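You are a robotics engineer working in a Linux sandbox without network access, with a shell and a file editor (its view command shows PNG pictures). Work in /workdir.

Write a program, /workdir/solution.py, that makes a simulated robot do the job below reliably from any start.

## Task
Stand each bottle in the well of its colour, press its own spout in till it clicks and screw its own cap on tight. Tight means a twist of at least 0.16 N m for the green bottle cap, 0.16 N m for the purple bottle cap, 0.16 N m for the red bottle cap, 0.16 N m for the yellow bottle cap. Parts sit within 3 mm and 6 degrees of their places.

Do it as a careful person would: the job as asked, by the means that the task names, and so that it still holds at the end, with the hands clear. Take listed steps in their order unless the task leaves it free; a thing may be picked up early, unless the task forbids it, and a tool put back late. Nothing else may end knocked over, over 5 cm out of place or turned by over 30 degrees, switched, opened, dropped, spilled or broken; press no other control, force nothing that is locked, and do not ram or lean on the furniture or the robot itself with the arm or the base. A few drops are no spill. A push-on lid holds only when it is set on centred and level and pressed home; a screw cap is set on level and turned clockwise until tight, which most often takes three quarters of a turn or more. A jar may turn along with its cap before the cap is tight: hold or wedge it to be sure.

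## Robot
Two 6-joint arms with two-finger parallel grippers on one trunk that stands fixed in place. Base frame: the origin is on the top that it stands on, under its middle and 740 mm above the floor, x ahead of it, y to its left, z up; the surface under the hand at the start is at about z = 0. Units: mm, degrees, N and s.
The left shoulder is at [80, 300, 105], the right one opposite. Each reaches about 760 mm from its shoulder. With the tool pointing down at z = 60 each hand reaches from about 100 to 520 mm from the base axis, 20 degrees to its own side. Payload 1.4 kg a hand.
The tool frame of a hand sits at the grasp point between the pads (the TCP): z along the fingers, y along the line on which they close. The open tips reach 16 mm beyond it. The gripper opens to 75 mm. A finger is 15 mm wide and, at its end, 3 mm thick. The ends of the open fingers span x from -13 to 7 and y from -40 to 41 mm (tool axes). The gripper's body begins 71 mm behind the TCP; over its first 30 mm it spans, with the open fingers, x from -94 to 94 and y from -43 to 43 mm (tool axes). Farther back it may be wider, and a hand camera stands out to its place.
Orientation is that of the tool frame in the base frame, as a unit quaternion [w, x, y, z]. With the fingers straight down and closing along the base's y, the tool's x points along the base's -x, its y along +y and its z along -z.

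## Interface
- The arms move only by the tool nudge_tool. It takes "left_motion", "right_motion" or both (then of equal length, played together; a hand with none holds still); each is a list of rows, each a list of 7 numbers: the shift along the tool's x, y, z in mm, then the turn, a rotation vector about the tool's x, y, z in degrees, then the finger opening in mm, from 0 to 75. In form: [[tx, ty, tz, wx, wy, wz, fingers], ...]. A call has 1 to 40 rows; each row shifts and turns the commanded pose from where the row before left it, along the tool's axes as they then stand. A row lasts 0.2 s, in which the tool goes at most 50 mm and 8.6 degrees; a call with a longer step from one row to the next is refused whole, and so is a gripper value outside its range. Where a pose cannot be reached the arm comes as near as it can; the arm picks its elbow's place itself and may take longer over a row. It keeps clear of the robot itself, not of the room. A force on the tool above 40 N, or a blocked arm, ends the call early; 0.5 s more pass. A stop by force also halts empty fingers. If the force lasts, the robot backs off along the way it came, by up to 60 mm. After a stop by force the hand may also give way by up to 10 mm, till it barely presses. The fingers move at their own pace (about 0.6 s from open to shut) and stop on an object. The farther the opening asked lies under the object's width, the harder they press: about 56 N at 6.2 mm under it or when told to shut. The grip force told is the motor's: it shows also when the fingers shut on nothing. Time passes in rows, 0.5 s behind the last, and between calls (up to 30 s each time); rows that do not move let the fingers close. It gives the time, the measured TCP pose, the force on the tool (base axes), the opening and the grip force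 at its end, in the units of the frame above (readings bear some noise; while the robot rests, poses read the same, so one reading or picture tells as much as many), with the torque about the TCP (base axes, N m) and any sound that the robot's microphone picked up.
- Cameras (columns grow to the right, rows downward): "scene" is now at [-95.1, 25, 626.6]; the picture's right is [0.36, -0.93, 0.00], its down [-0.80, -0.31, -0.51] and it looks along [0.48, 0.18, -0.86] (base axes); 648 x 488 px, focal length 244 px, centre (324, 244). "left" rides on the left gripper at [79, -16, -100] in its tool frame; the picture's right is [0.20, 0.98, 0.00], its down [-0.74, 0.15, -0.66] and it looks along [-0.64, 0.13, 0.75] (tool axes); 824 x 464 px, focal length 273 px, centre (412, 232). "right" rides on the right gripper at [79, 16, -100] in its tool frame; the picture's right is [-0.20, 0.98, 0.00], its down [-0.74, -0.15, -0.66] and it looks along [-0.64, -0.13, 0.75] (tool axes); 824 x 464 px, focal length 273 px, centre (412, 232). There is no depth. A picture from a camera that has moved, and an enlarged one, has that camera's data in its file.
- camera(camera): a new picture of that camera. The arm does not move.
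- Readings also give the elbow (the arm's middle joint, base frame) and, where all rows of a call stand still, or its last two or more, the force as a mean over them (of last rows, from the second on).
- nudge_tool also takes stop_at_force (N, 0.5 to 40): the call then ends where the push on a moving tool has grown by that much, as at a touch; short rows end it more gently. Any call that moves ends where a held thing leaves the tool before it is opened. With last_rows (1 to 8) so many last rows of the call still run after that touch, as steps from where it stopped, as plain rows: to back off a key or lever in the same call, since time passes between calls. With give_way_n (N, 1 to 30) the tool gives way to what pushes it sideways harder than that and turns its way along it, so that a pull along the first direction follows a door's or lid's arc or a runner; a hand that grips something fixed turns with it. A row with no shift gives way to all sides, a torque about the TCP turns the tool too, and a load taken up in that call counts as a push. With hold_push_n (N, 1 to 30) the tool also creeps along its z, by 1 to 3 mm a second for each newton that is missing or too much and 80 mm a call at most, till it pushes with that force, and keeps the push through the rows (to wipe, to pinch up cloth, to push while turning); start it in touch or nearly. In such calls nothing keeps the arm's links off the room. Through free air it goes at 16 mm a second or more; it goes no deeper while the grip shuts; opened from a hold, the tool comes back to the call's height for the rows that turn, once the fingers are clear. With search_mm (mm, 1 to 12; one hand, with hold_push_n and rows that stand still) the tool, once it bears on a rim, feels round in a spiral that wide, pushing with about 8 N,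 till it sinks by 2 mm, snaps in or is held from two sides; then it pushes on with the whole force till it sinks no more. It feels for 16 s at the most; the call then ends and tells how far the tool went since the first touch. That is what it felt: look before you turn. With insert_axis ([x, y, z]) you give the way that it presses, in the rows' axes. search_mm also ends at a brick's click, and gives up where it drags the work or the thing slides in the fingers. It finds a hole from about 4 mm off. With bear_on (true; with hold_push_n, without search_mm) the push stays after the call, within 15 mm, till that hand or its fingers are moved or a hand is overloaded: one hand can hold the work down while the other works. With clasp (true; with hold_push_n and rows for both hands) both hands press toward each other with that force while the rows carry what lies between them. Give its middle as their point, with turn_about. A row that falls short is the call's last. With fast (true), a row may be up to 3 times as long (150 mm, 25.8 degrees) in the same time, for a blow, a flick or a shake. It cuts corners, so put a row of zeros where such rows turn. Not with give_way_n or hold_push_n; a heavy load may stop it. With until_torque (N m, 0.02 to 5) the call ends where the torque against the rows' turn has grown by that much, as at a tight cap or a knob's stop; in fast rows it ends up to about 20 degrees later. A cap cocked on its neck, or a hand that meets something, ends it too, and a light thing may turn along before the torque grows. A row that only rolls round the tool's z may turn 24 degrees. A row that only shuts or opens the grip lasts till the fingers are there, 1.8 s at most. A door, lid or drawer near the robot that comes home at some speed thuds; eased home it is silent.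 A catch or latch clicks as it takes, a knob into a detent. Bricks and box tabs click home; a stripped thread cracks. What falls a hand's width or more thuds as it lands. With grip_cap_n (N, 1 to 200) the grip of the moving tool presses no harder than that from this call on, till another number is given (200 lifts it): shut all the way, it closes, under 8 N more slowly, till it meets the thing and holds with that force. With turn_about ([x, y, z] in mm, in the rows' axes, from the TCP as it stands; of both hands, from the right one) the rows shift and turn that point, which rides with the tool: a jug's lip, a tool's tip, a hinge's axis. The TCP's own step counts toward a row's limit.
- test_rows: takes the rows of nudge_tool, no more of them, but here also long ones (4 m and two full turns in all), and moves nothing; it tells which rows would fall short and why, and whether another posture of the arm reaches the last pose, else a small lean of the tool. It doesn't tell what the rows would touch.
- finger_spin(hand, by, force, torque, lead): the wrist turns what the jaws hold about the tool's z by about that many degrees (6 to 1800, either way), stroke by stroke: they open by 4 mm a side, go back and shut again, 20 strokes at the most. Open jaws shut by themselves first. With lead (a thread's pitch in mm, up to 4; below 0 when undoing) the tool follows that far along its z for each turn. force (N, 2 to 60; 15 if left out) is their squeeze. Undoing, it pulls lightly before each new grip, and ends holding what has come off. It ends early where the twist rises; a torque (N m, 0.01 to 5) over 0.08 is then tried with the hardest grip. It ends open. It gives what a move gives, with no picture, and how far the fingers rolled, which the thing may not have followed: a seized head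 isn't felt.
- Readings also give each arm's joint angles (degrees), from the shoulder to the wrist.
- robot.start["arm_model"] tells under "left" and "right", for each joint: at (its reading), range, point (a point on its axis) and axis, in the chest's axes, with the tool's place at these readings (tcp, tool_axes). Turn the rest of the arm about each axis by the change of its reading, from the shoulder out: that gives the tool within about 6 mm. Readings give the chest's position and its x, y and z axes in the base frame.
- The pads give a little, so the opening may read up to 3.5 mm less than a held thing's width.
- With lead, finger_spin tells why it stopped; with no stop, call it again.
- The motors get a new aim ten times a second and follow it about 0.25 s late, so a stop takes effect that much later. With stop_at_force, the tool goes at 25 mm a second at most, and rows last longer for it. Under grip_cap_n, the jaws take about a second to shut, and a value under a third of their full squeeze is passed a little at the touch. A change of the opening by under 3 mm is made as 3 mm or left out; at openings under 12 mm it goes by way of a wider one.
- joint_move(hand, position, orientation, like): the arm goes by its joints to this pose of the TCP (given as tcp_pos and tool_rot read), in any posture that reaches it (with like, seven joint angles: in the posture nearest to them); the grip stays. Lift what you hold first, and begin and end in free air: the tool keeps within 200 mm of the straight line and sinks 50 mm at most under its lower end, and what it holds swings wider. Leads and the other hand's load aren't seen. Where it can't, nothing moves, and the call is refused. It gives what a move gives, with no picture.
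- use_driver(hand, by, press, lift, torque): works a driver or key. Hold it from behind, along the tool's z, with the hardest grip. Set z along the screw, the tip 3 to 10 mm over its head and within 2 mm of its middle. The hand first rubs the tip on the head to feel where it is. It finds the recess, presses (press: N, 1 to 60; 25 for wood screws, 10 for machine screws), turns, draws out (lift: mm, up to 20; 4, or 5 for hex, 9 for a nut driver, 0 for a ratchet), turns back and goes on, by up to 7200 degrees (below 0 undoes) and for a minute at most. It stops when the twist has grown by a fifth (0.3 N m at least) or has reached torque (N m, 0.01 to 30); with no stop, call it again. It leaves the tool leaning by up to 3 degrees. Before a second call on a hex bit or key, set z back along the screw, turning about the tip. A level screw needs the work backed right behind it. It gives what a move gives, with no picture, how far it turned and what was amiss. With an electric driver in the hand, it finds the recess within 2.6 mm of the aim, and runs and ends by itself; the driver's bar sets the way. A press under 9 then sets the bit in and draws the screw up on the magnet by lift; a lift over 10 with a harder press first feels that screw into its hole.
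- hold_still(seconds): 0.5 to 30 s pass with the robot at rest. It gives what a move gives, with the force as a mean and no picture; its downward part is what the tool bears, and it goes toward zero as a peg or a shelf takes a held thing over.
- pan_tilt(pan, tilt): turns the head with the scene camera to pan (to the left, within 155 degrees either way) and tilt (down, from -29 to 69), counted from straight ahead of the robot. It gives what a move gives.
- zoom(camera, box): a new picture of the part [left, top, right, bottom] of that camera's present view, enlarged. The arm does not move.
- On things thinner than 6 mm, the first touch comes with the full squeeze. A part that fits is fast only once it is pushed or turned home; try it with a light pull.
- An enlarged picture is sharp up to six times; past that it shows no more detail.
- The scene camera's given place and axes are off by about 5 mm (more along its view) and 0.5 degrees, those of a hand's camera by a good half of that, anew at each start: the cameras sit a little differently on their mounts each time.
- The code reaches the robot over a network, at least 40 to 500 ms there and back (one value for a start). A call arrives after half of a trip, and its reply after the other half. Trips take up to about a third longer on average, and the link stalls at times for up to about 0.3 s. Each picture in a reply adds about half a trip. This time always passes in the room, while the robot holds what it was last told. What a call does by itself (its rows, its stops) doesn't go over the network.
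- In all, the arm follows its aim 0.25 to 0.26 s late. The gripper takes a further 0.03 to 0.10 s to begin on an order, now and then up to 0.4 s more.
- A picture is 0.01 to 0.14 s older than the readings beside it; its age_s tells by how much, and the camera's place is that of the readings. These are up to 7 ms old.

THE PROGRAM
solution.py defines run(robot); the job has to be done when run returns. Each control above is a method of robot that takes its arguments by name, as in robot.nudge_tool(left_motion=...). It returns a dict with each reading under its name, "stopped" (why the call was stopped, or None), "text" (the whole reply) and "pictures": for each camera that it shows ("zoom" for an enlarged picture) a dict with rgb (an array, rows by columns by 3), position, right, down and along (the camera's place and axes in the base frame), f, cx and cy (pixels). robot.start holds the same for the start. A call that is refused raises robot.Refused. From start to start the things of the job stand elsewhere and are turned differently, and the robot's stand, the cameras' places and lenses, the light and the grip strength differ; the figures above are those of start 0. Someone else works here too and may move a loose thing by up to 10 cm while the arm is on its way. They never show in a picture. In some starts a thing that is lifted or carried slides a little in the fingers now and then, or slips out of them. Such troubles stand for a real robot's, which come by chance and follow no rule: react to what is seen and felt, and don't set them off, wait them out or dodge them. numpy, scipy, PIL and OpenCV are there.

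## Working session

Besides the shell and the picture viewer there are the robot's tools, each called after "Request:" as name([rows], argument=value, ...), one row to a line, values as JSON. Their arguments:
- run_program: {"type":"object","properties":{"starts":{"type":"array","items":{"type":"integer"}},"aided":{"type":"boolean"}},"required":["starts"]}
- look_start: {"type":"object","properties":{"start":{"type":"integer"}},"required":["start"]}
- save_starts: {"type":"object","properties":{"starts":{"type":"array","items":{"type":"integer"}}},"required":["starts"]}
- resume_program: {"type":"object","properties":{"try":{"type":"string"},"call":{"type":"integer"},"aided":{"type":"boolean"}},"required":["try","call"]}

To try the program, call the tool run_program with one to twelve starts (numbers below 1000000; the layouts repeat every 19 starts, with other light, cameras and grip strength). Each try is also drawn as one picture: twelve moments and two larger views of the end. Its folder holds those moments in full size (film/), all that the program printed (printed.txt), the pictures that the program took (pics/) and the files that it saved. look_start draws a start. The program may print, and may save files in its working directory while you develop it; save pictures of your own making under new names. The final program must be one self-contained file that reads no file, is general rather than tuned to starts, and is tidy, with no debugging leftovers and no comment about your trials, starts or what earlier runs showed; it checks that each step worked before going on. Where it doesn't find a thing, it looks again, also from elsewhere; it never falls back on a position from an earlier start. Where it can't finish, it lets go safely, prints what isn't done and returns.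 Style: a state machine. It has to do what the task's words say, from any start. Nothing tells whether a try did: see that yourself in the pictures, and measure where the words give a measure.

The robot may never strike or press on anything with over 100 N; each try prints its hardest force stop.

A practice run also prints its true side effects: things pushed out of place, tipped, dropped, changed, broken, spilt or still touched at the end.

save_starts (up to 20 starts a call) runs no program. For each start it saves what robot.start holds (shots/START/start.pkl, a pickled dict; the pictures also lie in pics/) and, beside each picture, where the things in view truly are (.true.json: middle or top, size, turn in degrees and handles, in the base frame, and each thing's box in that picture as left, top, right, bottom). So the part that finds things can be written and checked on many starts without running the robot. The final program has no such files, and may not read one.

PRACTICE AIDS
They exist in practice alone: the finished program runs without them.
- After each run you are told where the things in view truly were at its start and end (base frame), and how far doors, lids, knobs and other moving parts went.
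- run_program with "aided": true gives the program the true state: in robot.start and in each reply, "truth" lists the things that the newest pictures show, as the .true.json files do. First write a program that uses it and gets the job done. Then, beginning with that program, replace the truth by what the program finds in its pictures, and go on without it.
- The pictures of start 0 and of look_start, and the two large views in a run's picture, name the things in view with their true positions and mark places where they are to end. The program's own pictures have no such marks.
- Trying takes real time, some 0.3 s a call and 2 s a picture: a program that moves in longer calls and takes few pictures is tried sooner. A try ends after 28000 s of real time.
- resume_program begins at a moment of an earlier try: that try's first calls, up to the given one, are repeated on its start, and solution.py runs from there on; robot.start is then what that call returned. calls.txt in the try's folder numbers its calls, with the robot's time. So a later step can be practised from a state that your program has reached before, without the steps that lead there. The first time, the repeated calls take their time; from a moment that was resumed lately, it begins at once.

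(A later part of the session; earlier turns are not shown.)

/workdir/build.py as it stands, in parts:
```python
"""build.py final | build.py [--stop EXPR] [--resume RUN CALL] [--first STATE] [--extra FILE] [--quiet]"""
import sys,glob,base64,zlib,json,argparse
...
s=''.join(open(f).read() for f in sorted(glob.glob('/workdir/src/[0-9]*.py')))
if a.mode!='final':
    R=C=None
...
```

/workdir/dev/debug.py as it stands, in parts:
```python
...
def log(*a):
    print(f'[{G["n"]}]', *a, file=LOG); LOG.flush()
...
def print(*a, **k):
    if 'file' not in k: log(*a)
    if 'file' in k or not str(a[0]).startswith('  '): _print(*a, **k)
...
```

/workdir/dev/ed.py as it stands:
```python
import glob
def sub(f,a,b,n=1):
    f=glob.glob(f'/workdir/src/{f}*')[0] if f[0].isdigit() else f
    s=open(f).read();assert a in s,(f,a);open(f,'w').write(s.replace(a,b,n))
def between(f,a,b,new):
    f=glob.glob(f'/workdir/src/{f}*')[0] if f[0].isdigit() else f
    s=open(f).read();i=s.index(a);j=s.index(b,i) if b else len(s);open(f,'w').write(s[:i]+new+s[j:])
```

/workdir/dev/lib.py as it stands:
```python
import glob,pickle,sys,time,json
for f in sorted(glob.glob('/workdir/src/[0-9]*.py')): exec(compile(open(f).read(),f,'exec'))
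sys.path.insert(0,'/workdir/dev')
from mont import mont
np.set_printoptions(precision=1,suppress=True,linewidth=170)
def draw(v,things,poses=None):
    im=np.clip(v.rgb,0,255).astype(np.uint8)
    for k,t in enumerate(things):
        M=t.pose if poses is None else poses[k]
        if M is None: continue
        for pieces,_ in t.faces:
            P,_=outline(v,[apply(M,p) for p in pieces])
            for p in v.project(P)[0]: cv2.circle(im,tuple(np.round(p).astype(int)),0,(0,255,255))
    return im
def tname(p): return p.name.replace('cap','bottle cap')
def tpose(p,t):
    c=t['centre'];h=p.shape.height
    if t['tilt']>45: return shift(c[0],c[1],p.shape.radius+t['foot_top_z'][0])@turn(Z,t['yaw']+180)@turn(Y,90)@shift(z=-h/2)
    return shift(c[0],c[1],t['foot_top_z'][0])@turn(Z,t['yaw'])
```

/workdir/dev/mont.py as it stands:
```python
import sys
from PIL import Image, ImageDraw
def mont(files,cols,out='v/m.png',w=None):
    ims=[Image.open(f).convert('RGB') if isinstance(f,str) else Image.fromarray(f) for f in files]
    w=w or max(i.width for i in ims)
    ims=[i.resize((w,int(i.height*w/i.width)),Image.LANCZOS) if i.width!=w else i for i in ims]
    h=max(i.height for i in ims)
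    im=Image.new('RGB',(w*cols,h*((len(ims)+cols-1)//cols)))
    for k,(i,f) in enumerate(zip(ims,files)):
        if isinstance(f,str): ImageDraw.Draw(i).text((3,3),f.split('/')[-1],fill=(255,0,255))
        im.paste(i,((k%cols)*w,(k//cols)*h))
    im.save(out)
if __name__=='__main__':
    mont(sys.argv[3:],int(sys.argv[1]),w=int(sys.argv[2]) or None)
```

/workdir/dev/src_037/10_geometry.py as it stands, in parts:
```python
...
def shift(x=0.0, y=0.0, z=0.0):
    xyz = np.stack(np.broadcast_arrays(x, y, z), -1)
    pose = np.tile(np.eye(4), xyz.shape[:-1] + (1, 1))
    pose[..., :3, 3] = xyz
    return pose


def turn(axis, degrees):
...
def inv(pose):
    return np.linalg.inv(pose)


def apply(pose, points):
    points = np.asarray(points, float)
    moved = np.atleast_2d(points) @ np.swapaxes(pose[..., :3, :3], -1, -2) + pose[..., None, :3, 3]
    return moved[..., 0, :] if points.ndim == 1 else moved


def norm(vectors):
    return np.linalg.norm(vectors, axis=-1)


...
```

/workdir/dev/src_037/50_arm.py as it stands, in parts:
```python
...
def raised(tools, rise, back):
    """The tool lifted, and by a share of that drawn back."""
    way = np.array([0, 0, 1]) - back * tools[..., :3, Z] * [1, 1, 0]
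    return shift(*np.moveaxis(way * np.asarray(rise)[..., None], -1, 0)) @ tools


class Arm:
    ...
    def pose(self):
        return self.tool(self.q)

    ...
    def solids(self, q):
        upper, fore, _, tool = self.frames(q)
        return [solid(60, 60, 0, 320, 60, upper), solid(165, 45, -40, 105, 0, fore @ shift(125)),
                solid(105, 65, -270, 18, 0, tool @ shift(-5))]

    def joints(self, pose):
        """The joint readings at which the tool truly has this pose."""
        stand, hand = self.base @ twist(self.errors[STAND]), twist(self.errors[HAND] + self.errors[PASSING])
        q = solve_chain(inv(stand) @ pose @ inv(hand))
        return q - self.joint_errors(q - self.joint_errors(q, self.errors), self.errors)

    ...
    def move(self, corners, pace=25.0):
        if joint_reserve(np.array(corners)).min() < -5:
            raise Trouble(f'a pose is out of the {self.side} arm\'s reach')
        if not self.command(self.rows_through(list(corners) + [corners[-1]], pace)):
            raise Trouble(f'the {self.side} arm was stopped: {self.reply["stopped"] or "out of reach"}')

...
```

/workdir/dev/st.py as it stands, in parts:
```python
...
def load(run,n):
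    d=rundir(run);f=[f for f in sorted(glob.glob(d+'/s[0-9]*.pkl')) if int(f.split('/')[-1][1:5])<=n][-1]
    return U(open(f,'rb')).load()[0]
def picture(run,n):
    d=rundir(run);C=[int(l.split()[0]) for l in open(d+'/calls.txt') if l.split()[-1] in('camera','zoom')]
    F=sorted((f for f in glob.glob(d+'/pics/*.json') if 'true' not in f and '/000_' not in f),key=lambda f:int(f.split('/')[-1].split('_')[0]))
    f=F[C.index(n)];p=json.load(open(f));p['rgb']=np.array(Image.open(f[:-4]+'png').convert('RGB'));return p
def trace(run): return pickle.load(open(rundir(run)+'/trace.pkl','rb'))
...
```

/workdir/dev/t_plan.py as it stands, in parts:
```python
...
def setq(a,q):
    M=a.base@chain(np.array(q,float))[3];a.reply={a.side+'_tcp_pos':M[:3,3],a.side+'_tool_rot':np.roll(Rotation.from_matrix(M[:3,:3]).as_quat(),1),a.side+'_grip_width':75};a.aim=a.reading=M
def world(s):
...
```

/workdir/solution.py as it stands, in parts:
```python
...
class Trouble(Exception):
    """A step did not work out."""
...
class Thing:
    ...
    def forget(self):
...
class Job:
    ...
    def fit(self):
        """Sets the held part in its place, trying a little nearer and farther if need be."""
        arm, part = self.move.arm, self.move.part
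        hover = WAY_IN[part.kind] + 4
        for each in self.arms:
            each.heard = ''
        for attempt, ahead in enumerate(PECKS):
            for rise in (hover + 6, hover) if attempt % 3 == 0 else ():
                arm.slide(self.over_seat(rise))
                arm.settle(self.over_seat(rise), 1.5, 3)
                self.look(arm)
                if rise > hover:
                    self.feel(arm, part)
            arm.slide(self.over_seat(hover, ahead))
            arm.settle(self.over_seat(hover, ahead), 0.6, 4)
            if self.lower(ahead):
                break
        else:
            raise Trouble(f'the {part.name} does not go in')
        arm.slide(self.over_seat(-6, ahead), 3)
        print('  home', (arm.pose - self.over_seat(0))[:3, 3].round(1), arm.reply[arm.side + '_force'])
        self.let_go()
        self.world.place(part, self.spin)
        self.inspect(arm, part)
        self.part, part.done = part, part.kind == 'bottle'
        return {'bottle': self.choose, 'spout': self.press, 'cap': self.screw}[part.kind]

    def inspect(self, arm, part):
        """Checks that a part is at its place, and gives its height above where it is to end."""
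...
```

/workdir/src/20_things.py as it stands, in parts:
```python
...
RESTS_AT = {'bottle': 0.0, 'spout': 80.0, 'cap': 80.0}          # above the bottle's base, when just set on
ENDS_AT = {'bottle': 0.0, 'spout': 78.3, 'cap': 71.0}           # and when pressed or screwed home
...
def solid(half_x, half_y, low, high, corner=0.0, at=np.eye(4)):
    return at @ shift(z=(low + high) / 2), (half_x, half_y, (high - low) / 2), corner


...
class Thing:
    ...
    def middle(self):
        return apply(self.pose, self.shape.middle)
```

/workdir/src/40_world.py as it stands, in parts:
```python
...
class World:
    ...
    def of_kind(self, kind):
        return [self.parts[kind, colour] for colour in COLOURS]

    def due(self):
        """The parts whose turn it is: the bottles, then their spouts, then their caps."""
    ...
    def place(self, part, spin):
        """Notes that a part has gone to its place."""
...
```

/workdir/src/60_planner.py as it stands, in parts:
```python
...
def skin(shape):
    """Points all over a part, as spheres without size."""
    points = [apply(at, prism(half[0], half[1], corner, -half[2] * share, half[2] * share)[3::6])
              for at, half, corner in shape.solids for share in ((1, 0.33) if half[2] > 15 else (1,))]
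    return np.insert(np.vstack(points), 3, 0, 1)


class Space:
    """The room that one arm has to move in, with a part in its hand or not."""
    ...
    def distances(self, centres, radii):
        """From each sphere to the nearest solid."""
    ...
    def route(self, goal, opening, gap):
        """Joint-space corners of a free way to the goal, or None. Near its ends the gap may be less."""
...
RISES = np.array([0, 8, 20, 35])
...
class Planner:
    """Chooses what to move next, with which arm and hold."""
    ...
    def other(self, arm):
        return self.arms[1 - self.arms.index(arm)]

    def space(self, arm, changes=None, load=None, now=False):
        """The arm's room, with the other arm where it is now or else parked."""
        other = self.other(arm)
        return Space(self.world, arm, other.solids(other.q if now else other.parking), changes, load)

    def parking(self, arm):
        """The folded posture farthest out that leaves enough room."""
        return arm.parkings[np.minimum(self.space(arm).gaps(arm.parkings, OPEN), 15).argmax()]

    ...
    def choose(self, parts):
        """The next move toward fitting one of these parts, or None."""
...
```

```bash
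cd /workdir; python - <<'E'
exec(open('dev/st.py').read())
for run,a,b in (('038_start6',57,62),('044_start15',140,145)):
    for t in trace(run):
        if a<=t[0]<=b:
            r=t[3];print(run,t[0],r['time'],r['left_tcp_pos'],r['left_force'],r['left_grip_width'],r['left_finger_force'],r.get('heard'),(r['stopped'] or '')[:30],len(t[2]['left_motion']),np.array(t[2]['left_motion'][0]))
for n in (143,147,150):
    try: p=picture('044_start15',n); Image.fromarray(p['rgb']).save(f'v/a{n}.png')
    except Exception as e: print(n,e)
job=load('044_start15',143);print([ (p.name,p.middle) for p in job.world.of_kind('bottle')]);print(job.move.arm.pose)
E
awk -F'[][]' '$2>=124 && $2<=150' runs/044_start15/log.txt | cut -c1-200; python dev/mont.py 2 700 v/a143.png v/a147.png v/a150.png runs/044_start15/d0124_fit.jpg
```

```text
038_start6 57 126.3 [547.8, 314.4, 61.3] [5.6, -0.3, 1.3] 50.0 0.1 None  2 [ 0.5 -0.2  0.5  0.   0.1  0.  50. ]
038_start6 58 127.7 [547.4, 315.7, 60.1] [2.1, 0.6, 1.8] 35.5 51.8 None  3 [ 0. -0.  0. -0.  0.  0.  0.]
038_start6 59 129.6 [538.9, 314.4, 86.0] [0.1, 0.2, -1.7] 35.5 51.9 None  6 [-1.7 -0.4 -6.9  0.   0.  -0.   0. ]
038_start6 61 131.6 [565.5, 281.9, 140.6] [-7.1, 0.6, -2.4] 0.0 36.6 None stopped in row 5 (left hand):  17 [-12.3 -13.5 -10.9   1.5  -3.8   3.8   0. ]
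038_start6 62 133.2 [565.6, 281.7, 138.8] [-0.7, 0.2, -0.4] 49.7 0.0 None  3 [-0.  0. -0. -0. -0.  0. 50.]
044_start15 140 295.4 [525.4, 132.7, 56.4] [0.3, 1.0, 0.5] 50.0 0.1 None  2 [ 1.4 -0.   5.  -0.  -0.   0.  50. ]
044_start15 141 297.1 [525.6, 132.8, 55.7] [3.2, -0.3, 0.7] 35.3 52.8 None  3 [ 0. -0.  0.  0.  0. -0.  0.]
044_start15 142 299.1 [518.4, 140.3, 79.4] [-2.5, 0.0, -4.1] 35.3 53.6 None  6 [-2.   0.  -6.9  0.   0.  -0.   0. ]
044_start15 144 302.2 [480.9, 65.9, 139.7] [0.3, 0.5, -0.7] 0.0 26.4 None stopped in row 5 (left hand):  16 [-16.  -15.5  -4.7  -1.6  -1.   -3.9   0. ]
044_start15 145 303.8 [480.8, 65.8, 139.8] [0.5, 1.0, -0.6] 49.8 0.0 None  3 [ 0. -0. -0.  0. -0.  0. 50.]
[('green bottle', array([573.7, 213.5,  18. ])), ('purple bottle', array([397.7, 145.2,  52. ])), ('red bottle', array([510.2, 146.9,  68.6])), ('yellow bottle', array([719.5, 115.7,  44. ]))]
[[ -0.4   0.9   0.2 509.4]
 [  0.8   0.5  -0.4 148.2]
 [ -0.5  -0.   -0.9  79.5]
 [  0.    0.    0.    1. ]]
[124] fit [ 0.2  0.2  0.5 -0.   0.   0. ] [0.7 0.9 0.7] rack:0.39 board:0.64 green bottle:0.48 purple bottle:0.29 yellow bottle:0.61 green cap:0.91 purple cap:0.95 red cap:0.95 yellow cap:0.89 green s
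[124] == approach red bottle left  cost 2.3 w36 o50.0 pitch 60 t=0 cpu=40
[127] fit [-0.6  0.1  0.4  0.1 -0.1 -0.1] [0.5 0.5 0.5] rack:0.56 purple bottle:0.67 red bottle:0.91 yellow bottle:0.79 red cap:0.91 yellow cap:0.90
[130] fit [-0.6  0.5 -0.6  0.1  0.   0.2] [0.3 0.2 0.4] rack:0.87 purple bottle:0.86 red bottle:0.89 yellow bottle:0.96 red cap:0.80 yellow cap:0.96
[130] == grasp red bottle left  cost 2.4 w36 o50.0 pitch 60 t=0 cpu=41
[143] fit [ 0. -0.  0.  0.  0.  0.] [0. 0. 0.] red bottle:0.67[-0.6  0.4 -0.4]
[143] fit [ 0. -0.  0.  0.  0.  0.] [0. 0. 0.] red bottle:0.62[-0.6  0.3 -0.5]
[143] fit [-0. -0. -0.  0. -0.  0.] [0. 0. 0.] red bottle:0.43[0.7 0.3 1.8]
[143] fit [-0. -0. -0.  0. -0.  0.] [0. 0. 0.] red bottle:0.61[2.9 0.3 5.4]
[143] == carry t=0 cpu=41
[144] STOP stopped in row 5 (left hand): the held thing left the tool; the commanded pose is now the measured one []
[144] carry: the left arm was stopped: stopped in row 5 (left hand): the held thing left the tool; the commanded pose is now the measured one
[144] == recover t=302 cpu=41
[147] changed green bottle [573.7 213.5  18. ] [597.8 238.   18. ] dot 0.0 ev 0.00
[147] fit [ 0.  -0.   0.3 -0.  -0.1  0. ] [0.7 0.7 0.6] yellow bottle:0.59 yellow cap:0.94
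[147] == choose t=0 cpu=41
[150] fit [-0.5 -0.3  0.1 -0.  -0.   0. ] [0.7 0.9 0.6] rack:0.39 board:0.64 purple bottle:0.30 yellow bottle:0.62 green cap:0.92 purple cap:0.94 red cap:0.90 yellow cap:0.85 green spout:0.79 purple s
[150] found red bottle [499.7 155.8  18. ] tilt 90 ev 0.00
[150] == approach yellow bottle left  cost 3.1 w36 o50.0 pitch 30 t=0 cpu=49
```

View /workdir/v/m.png

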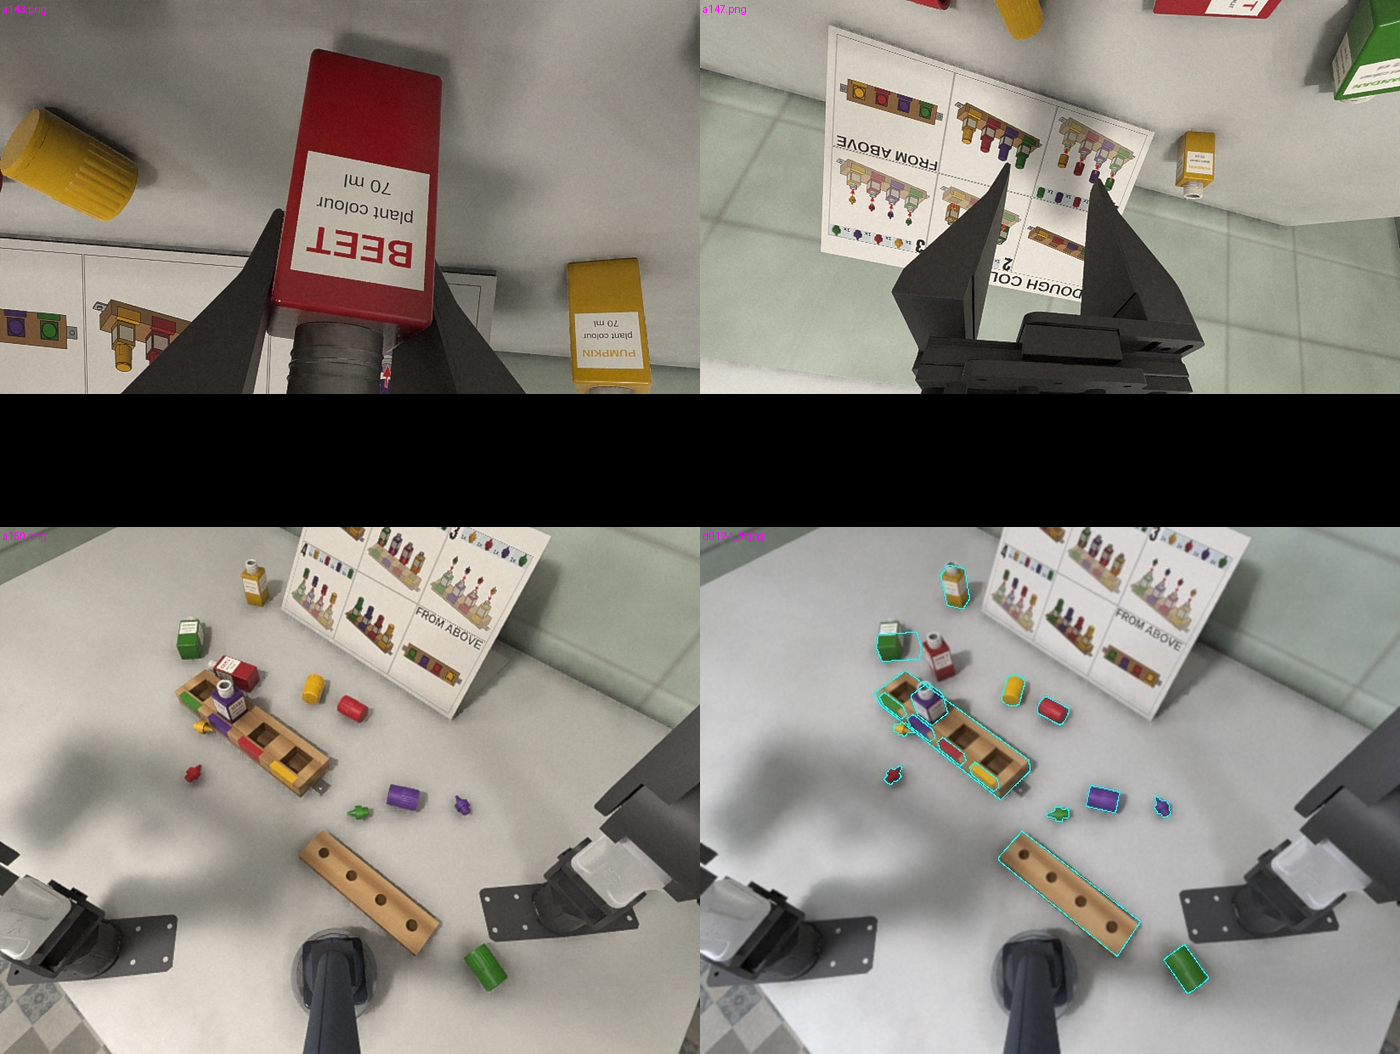

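```bash
cd /workdir; ls -d runs/*_start6 runs/*_start15; python - <<'E'
exec(open('dev/st.py').read())
import os
# change of in-hand pose between first feel and let-go, for all carries
for d in sorted(glob.glob('runs/03[0-8]_*')+glob.glob('runs/044*')+glob.glob('runs/025*')):
    out=[]
    for l in open(d+'/log.txt') if os.path.exists(d+'/log.txt') else ():
        pass
    F=sorted(glob.glob(d+'/s[0-9]*.pkl'))
    if not os.path.exists(d+'/trace.pkl'): continue
    T=pickle.load(open(d+'/trace.pkl','rb')) or []
    T={t[0]:t for t in T}
    for f in F:
        if f.endswith('_carry.pkl'):
            n=int(f.split('/')[-1][1:5])
            a=T.get(n-1);b=T.get(n+1)
            if a and b:
                h=a[1];w0,w1=a[3][h+'_grip_width'],b[3][h+'_grip_width']
                if abs(w0-w1)>0.6: out.append(f'{n}:{w0}->{w1}')
    if out: print(d,out)
E
```

```text
runs/007_start6
runs/008_start15
runs/009_start6
runs/010_start6
runs/011_start6
runs/012_start6
runs/013_start6
runs/014_start6
runs/015_start6
runs/016_start6
runs/017_start6
runs/018_start6
runs/019_start6
runs/020_start6
runs/021_start6
runs/022_start6
runs/038_start6
runs/039_start6
runs/040_start6
runs/043_start6
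runs/044_start15
runs/025_start30 ['235:31.2->30.4']
runs/030_start46 ['764:31.2->30.4']
runs/032_start61 ['258:19.2->18.1']
runs/037_start118 ['242:21.3->20.3']
runs/038_start3 ['297:20.5->19.6']
runs/038_start6 ['60:35.5->0.0']
runs/044_start15 ['143:35.3->0.0']
runs/044_start9 ['717:31.0->30.4']
```

```bash
cd /workdir; python - <<'E'
exec(open('dev/t_plan.py').read().split("if __name__")[0])
R={k:[] for k in('bottle','spout','cap')};G=[]
for s in range(19):
    w,arms=world(s);I=inv(w.rack.pose)
    L=(I@w.leaflet.pose);B=I@w.board.pose
    yaw=lambda M:round(np.degrees(np.arctan2(M[1,0],M[0,0])))
    P=list(w.parts.values())
    d=[]
    for p in P:
        sp=Space(w,arms[0],[],{p:None});sp.solids=sp.solids[6:]
        d.append(sp.distances(apply(p.pose,skin(p.shape)[:,:3]),0).min())
        R[p.kind].append([*apply(I,p.middle)[:2],min(norm((p.middle-a.base[:3,3])[:2]) for a in arms),norm(p.middle[:2])])
    print(s,'rack',w.rack.pose[:2,3].round(),yaw(w.rack.pose),'leaf',L[:2,3].round(),yaw(L),'board',B[:2,3].round(),yaw(B),'gaps',np.sort(d)[:4].round(),'robot in rack',I[:2,3].round())
for k,v in R.items():
    print(k);print(np.percentile(v,[0,5,25,50,75,95,100],axis=0).T.round())
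E
```

```text
0 rack [417. 151.] 45 leaf [-107. -215.] -175 board [-306.   78.] 0 gaps [10. 22. 23. 23.] robot in rack [-403.  186.]
1 rack [417. 150.] 45 leaf [  19. -249.] 178 board [-311.   80.] 0 gaps [-0.  4.  8. 27.] robot in rack [-402.  186.]
2 rack [ 382. -257.] 135 leaf [  11. -221.] -175 board [-307.   80.] 0 gaps [ 4. 30. 33. 40.] robot in rack [451.  89.]
3 rack [451. 185.] 45 leaf [  73. -236.] -178 board [-306.   79.] 0 gaps [ 2. 23. 29. 32.] robot in rack [-450.  187.]
4 rack [452. 186.] 45 leaf [   0. -236.] 174 board [-310.   80.] 0 gaps [34. 40. 40. 40.] robot in rack [-449.  191.]
5 rack [311.  45.] 45 leaf [ -12. -260.] 176 board [-314.   80.] 0 gaps [25. 26. 35. 40.] robot in rack [-252.  187.]
6 rack [415. 149.] 45 leaf [ -94. -215.] 179 board [-308.   80.] 0 gaps [11. 16. 24. 25.] robot in rack [-399.  188.]
7 rack [451. 185.] 45 leaf [  52. -234.] 173 board [-310.   80.] 0 gaps [ 4. 24. 30. 36.] robot in rack [-450.  188.]
8 rack [ 378. -112.] 135 leaf [   7. -255.] 178 board [-316.   80.] 0 gaps [19. 20. 29. 40.] robot in rack [346. 189.]
9 rack [451. 187.] 46 leaf [  65. -223.] -174 board [-306.   79.] 0 gaps [16. 20. 20. 25.] robot in rack [-449.  192.]
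10 rack [416. 150.] 45 leaf [  64. -230.] 180 board [-307.   78.] 0 gaps [16. 39. 40. 40.] robot in rack [-401.  187.]
11 rack [451. 185.] 45 leaf [ -75. -178.] 179 board [-307.   80.] 0 gaps [21. 25. 26. 26.] robot in rack [-450.  187.]
12 rack [380. 115.] 45 leaf [ -16. -237.] -175 board [-307.   79.] 0 gaps [13. 28. 28. 29.] robot in rack [-350.  187.]
13 rack [451. 185.] 45 leaf [  92. -260.] -178 board [-309.   80.] 0 gaps [25. 26. 27. 28.] robot in rack [-450.  187.]
14 rack [ 381. -113.] 135 leaf [   9. -248.] -179 board [-302.   78.] 0 gaps [20. 30. 33. 40.] robot in rack [349. 190.]
15 rack [382. 116.] 45 leaf [ -30. -255.] 175 board [-315.   81.] 0 gaps [ 1. 14. 27. 27.] robot in rack [-352.  189.]
16 rack [288. 350.] 90 leaf [ -87. -196.] -175 board [-310.   80.] 0 gaps [ 0.  6. 20. 24.] robot in rack [-350.  289.]
17 rack [416. 150.] 45 leaf [  58. -234.] 176 board [-308.   80.] 0 gaps [24. 24. 28. 28.] robot in rack [-399.  189.]
18 rack [450. 185.] 45 leaf [  20. -220.] -172 board [-305.   79.] 0 gaps [ 4. 16. 17. 26.] robot in rack [-450.  185.]
bottle
[[-102.  -26.   53.  186.  262.  356.  463.]
 [-247. -162.  -87.   23.   93.  166.  305.]
 [ 135.  238.  302.  456.  565.  695.  773.]
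 [ 112.  230.  436.  554.  681.  811.  944.]]
spout
[[-494. -445. -294. -186.  -95.   50.  168.]
 [-248. -177.  -94.  -24.  102.  205.  250.]
 [ 162.  179.  226.  325.  434.  556.  687.]
 [  90.  161.  275.  365.  452.  719.  850.]]
cap
[[-484. -437. -295. -180.  -63.   58.  138.]
 [-231. -189. -133.  -81.   20.  204.  235.]
 [ 135.  191.  236.  362.  456.  653.  726.]
 [ 138.  180.  312.  401.  470.  778.  929.]]
```

```bash
cd /workdir; cat > dev/synth.py <<'E'
exec(open('dev/t_plan.py').read().split("if __name__")[0])
POOL={k:[] for k in('bottle','spout','cap')}
for s in range(19):
    w,arms=world(s);I=inv(w.rack.pose)
    for p in w.parts.values(): POOL[p.kind].append(apply(I,p.middle)[:2])
REACH=dict(bottle=775,spout=690,cap=730)
def synth(k):
    r=np.random.default_rng(k);w,arms=world(k%19)
    for p in w.parts.values(): p.pose=None
    for p in w.parts.values():
        sp=Space(w,arms[0],[]);P=skin(p.shape)[:,:3]
        sp.solids+=[solid(140,30,0,30,at=w.rack.pose)]
        while True:
            c=POOL[p.kind][r.integers(76)]+r.normal(size=2)*35
            M=w.rack.pose@shift(*c)@turn(Z,r.uniform(0,360))@p.shape.rests[0]
            d=min(norm((M[:3,3]-a.base[:3,3])[:2]) for a in arms)
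            g=sp.distances(apply(M,P),0).min()
            if 130<d<REACH[p.kind] and (g>15 or g>2 and r.random()<0.3) and abs(c[1])<300: break
        p.pose=M
    pl=Planner(w,arms)
    for a in arms: a.calibrated=True;a.parking=pl.parking(a)
    return w,arms,pl
def play(w,arms,pl):
    out=[];stuck=0
    for _ in range(60):
        parts=w.due()
        if not parts: break
        m=pl.choose(parts)
        if not m:
            out.append('STUCK '+','.join(f'{p.name}{p.middle[:2].round()}' for p in parts));stuck+=1
            if stuck>1: break
            continue
        p,a=m.part,m.arm;p.tries+=1
        far=np.vstack([a.joints(raised(m.tool,np.array([90,75,60]),b)) for b in(.5,1,1.5)])
        tag=f'{p.colour[0]}{p.kind[0]}{a.side[0].upper()}{m.cost:.0f}'+('s' if m.goal is not None else '')
        sp=pl.space(a);goal=a.joints(raised(m.tool,RISES[-1],0.5))
        setq(a,a.parking);setq(pl.other(a),pl.other(a).parking)
        if not any(sp.route(goal,m.opening,g) is not None for g in (14,3)): tag+='NOWAY';pl.failed.append(m);out.append(tag);continue
        if m.goal is not None: p.pose=m.goal
        else:
            w.place(p,np.eye(4));p.done=True
            if p.kind!='bottle':
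                f=(pl.pressing if p.kind=='spout' else pl.screwing)(p)
                if not f: tag+='NOFINISH'
                p.pose=p.pose@shift(z=ENDS_AT[p.kind]-RESTS_AT[p.kind])
        if m.cost>16 or 'NO' in tag: out.append(tag)
        for a in arms: a.parking=pl.parking(a)
    return all(p.done for p in w.parts.values()),sum(p.tries for p in w.parts.values()),out
if __name__=='__main__' and sys.argv[0].endswith('synth.py'):
    for k in (range(int(sys.argv[1]),int(sys.argv[2])) if sys.argv[1]!='-' else map(int,sys.argv[2:])):
        t0=time.time();ok,n,out=play(*synth(k))
        print(k,'L',k%19,'ok' if ok else 'FAIL',n,f'{time.time()-t0:.0f}s',' '.join(out),flush=True)
E
export OMP_NUM_THREADS=1 OPENBLAS_NUM_THREADS=1; (python dev/synth.py 0 38 > v/s1.txt 2>&1 & python dev/synth.py 38 76 > v/s2.txt 2>&1; wait); cat v/s1.txt v/s2.txt | cut -c1-200
```

```text
Still running in the background as job /tmp/bash_jobs.1000/2479b7bef595 (pid 10102).
```

```bash
cd /workdir; cat v/s1.txt v/s2.txt | cut -c1-170 | awk '$4=="FAIL" || NF>6'; cat v/s1.txt v/s2.txt | grep -c ' ok '
```

```text
2 L 2 ok 19 63s ysR17s
22 L 3 ok 14 20s rsR16s
25 L 6 ok 16 39s ysR21s
33 L 14 ok 18 70s psR17s
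52 L 14 ok 15 33s gsR17
59 L 2 ok 18 47s ycR22s
65 L 8 ok 14 38s pcR17
72 L 15 ok 14 21s rsL17
76
```

```bash
cd /workdir; python - <<'E'
import glob,re
import numpy as np
rows=[]
for d in sorted(glob.glob('runs/037*')+glob.glob('runs/044*')):
    cur=None
    for l in open(d+'/log.txt'):
        if '== screw' in l: cur=dict(tw=[],st=[],run=d[5:],n=l.split()[0])
        elif cur is not None:
            w=l.split()
            if w[1]=='twist': cur['tw'].append((int(w[2]),int(w[3]),float(w[4]),w[6]));cur.setdefault('S',[]).append(cur['st']);cur['st']=[]
            elif w[1]=='step': cur['st'].append(float(w[3]))
            elif w[1]=='inspect' and cur['tw']: cur['h']=w[-1];rows.append(cur);cur=None
for r in rows[::3]:
    tw=r['tw'];print(r['run'],r['n'],'turned',tw[-1][0],'stroke',tw[0][0],'loose',np.median([t[2] for t in tw[:-2]]),'snug at',[t[0] for t in tw if t[3]=='True'][:1],'steps',[s for s in r['S'] if s][-2:],'h',r['h'])
print(len(rows),np.percentile([r['tw'][-1][0] for r in rows],[0,10,50,90,100]),np.percentile([float(r['h']) for r in rows],[0,10,50,90,100]))
E
```

```text
037_start103 [681] turned 1200 stroke 120 loose 0.05 snug at [1080] steps [[0.18, 0.23, 0.21, 0.15, 0.08, 0.25, 0.25, 0.47]] h -0.2
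037_start103 [1007] turned 1200 stroke 120 loose 0.065 snug at [1080] steps [[0.16, 0.24, 0.24, 0.08, 0.26, 0.49]] h -0.3
037_start111 [759] turned 1350 stroke 150 loose 0.04 snug at [1200] steps [[0.2, 0.25, 0.28, 0.46]] h 0.1
037_start114 [701] turned 1200 stroke 120 loose 0.04 snug at [1080] steps [[0.12, 0.18, 0.2, 0.29]] h 0.0
037_start116 [490] turned 1350 stroke 150 loose 0.06 snug at [1200] steps [[0.19, 0.27, 0.29]] h -0.3
037_start116 [814] turned 1200 stroke 120 loose 0.04 snug at [1080] steps [[0.25, 0.3]] h -0.1
037_start118 [830] turned 1200 stroke 120 loose 0.035 snug at [1080] steps [[0.19, 0.28]] h -0.3
037_start119 [648] turned 1200 stroke 120 loose 0.035 snug at [1080] steps [[0.2, 0.28]] h -0.1
037_start121 [558] turned 1170 stroke 90 loose 0.05 snug at [1080] steps [[0.17, 0.24, 0.23, 0.39]] h -0.5
037_start123 [710] turned 1170 stroke 90 loose 0.05 snug at [1080] steps [[0.21, 0.19, 0.2, 0.23, 0.59]] h -0.5
037_start125 [622] turned 1200 stroke 120 loose 0.04 snug at [1080] steps [[0.22, 0.27, 0.27, 0.27, 0.2, 0.11, 0.3]] h 0.4
037_start125 [954] turned 1200 stroke 120 loose 0.04 snug at [1080] steps [[0.08, 0.21, 0.21, 0.26, 0.41]] h 0.0
037_start128 [814] turned 1350 stroke 150 loose 0.01 snug at [1200] steps [[0.23, 0.23, 0.37]] h -0.5
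037_start129 [681] turned 1200 stroke 120 loose 0.05 snug at [1080] steps [[0.13, 0.2, 0.25, 0.27, 0.3]] h 0.1
037_start131 [501] turned 1200 stroke 120 loose 0.03 snug at [1080] steps [[0.12, 0.27, 0.29]] h 0.3
037_start131 [787] turned 1200 stroke 120 loose 0.04 snug at [1080] steps [[0.12, 0.21, 0.28, 0.3]] h -0.2
044_start1 [965] turned 1200 stroke 120 loose 0.03 snug at [1080] steps [[0.22, 0.25, 0.39]] h 0.1
044_start14 [730] turned 1350 stroke 150 loose 0.01 snug at [1200] steps [[0.2, 0.25, 0.24, 0.27, 0.15, 0.13, 0.41]] h -0.5
044_start15 [684] turned 1200 stroke 120 loose 0.04 snug at [1080] steps [[0.24, 0.28]] h -0.7
044_start15 [1016] turned 1200 stroke 120 loose 0.03 snug at [1080] steps [[0.08, 0.23, 0.27, 0.27, 0.39]] h -0.8
044_start17 [831] turned 1200 stroke 120 loose 0.035 snug at [1080] steps [[0.17, 0.26, 0.26, 0.3]] h 0.1
044_start18 [847] turned 1200 stroke 120 loose 0.035 snug at [1080] steps [[0.23, 0.23, 0.32]] h 0.5
044_start5 [730] turned 1200 stroke 120 loose 0.07 snug at [1080] steps [[0.16, 0.18, 0.35]] h -0.2
044_start7 [600] turned 1200 stroke 120 loose 0.05 snug at [1080] steps [[0.12, 0.2, 0.24, 0.23, 0.46]] h -0.5
044_start7 [945] turned 1170 stroke 90 loose 0.04 snug at [1080] steps [[0.15, 0.3]] h -0.4
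044_start9 [840] turned 1200 stroke 120 loose 0.025 snug at [1080] steps [[0.18, 0.25, 0.23, 0.55]] h 0.1
77 [1170. 1188. 1200. 1350. 1650.] [-0.8  -0.64 -0.2   0.24  0.9 ]
```

```bash
cd /workdir; python - <<'E'
import glob,re
import numpy as np
R={}
for d in sorted(glob.glob('runs/037*')+glob.glob('runs/044*')+glob.glob('runs/038*')):
    st=None
    for l in open(d+'/log.txt'):
        w=l.split()
        if len(w)>2 and w[1]=='==': st=w[2];k=0
        if len(w)>2 and w[1]=='inspect': k+=1;R.setdefault((w[3],st,k),[]).append([float(x) for x in w[4:8]])
np.set_printoptions(precision=2,suppress=True)
for k,v in R.items():
    print(k,len(v));print(np.percentile(v,[0,2,10,50,90,98,100],axis=0).T)
E
```

```text
('bottle', 'fit', 1) 101
[[ 0.    0.51  0.57  0.95  1.    1.    1.  ]
 [ 0.    0.    0.    0.01  0.07  0.1   0.2 ]
 [ 0.    0.59  0.7   0.93  0.97  1.02  1.03]
 [-3.8  -3.6  -2.4  -1.5  -0.3   0.    0.1 ]]
('spout', 'fit', 1) 99
[[0.   0.14 0.56 0.67 1.   1.   1.  ]
 [0.   0.   0.   0.33 0.42 0.42 0.67]
 [0.   0.2  0.67 0.81 0.89 0.92 0.98]
 [0.2  0.4  1.   1.4  3.54 5.12 7.  ]]
('spout', 'press', 1) 99
[[0.92 0.92 0.94 0.97 0.97 1.   1.  ]
 [0.   0.   0.   0.03 0.06 0.08 0.08]
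 [0.57 0.65 0.75 0.87 0.94 0.96 0.98]
 [0.8  1.2  1.5  2.9  3.4  3.6  3.9 ]]
('spout', 'press', 2) 99
[[0.92 0.92 0.94 0.97 1.   1.   1.  ]
 [0.   0.   0.   0.03 0.06 0.08 0.08]
 [0.74 0.8  0.82 0.95 0.99 0.99 1.  ]
 [0.4  0.9  1.1  2.2  2.6  2.8  3.2 ]]
('cap', 'fit', 1) 97
[[ 0.    0.21  0.75  0.97  1.    1.    1.  ]
 [ 0.    0.    0.    0.    0.06  0.11  0.14]
 [ 0.    0.47  0.56  0.83  0.94  0.97  1.03]
 [ 7.9   7.9   8.3   9.    9.64 15.27 16.5 ]]
('cap', 'screw', 1) 97
[[0.97 0.97 1.   1.   1.   1.   1.  ]
 [0.   0.   0.   0.   0.   0.   0.03]
 [0.63 0.67 0.7  0.76 0.83 0.87 0.88]
 [7.6  7.8  8.1  8.6  9.1  9.32 9.5 ]]
('cap', 'screw', 2) 97
[[ 0.97  1.    1.    1.    1.    1.    1.  ]
 [ 0.    0.    0.    0.    0.    0.    0.03]
 [ 0.56  0.57  0.59  0.62  0.67  0.7   0.7 ]
 [-0.8  -0.8  -0.6  -0.2   0.24  0.61  0.9 ]]
```

```bash
cd /workdir; python - <<'E'
exec(open('dev/ed.py').read())
sub('70',"""        self.inspect(arm, part)
        self.part, part.done = part, part.kind == 'bottle'
""","""        if self.inspect(arm, part) > 6 and part.kind == 'bottle':
            part.forget()
            raise Trouble(f'the {part.name} is not down in its well')
        self.part, part.done = part, part.kind == 'bottle'
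""")
sub('build.py',"if a.mode!='final':","if a.mode=='final': s=''.join(l for l in s.splitlines(True) if not l.lstrip().startswith(\"print('  \"))\nelse:")
E
python build.py final; grep -n "print(" solution.py; awk 'length>130' solution.py | wc -l;  awk 'length>120' solution.py | wc -l; python -m pyflakes solution.py 2>&1 | head; python - <<'E'
import ast,re,collections
s=open('/workdir/solution.py').read();t=ast.parse(s)
names=collections.Counter(re.findall(r'[A-Za-z_]\w*',s))
defs=set()
for n in ast.walk(t):
    if isinstance(n,(ast.FunctionDef,ast.ClassDef)): defs.add(n.name)
    if isinstance(n,ast.Name) and isinstance(n.ctx,ast.Store): defs.add(n.id)
    if isinstance(n,ast.Attribute) and isinstance(n.ctx,ast.Store): defs.add(n.attr)
    if isinstance(n,ast.arg): defs.add(n.arg)
print([d for d in defs if names[d]<2])
E
python build.py
```

```text
1513:            print(f'{state.__name__}: {trouble}')
1967:        print('Not done: ' + ', '.join(left) if left else 'All bottles stand in their wells, with spouts in and caps tight.')
2
16
python3.13: No module named pyflakes
[]
```

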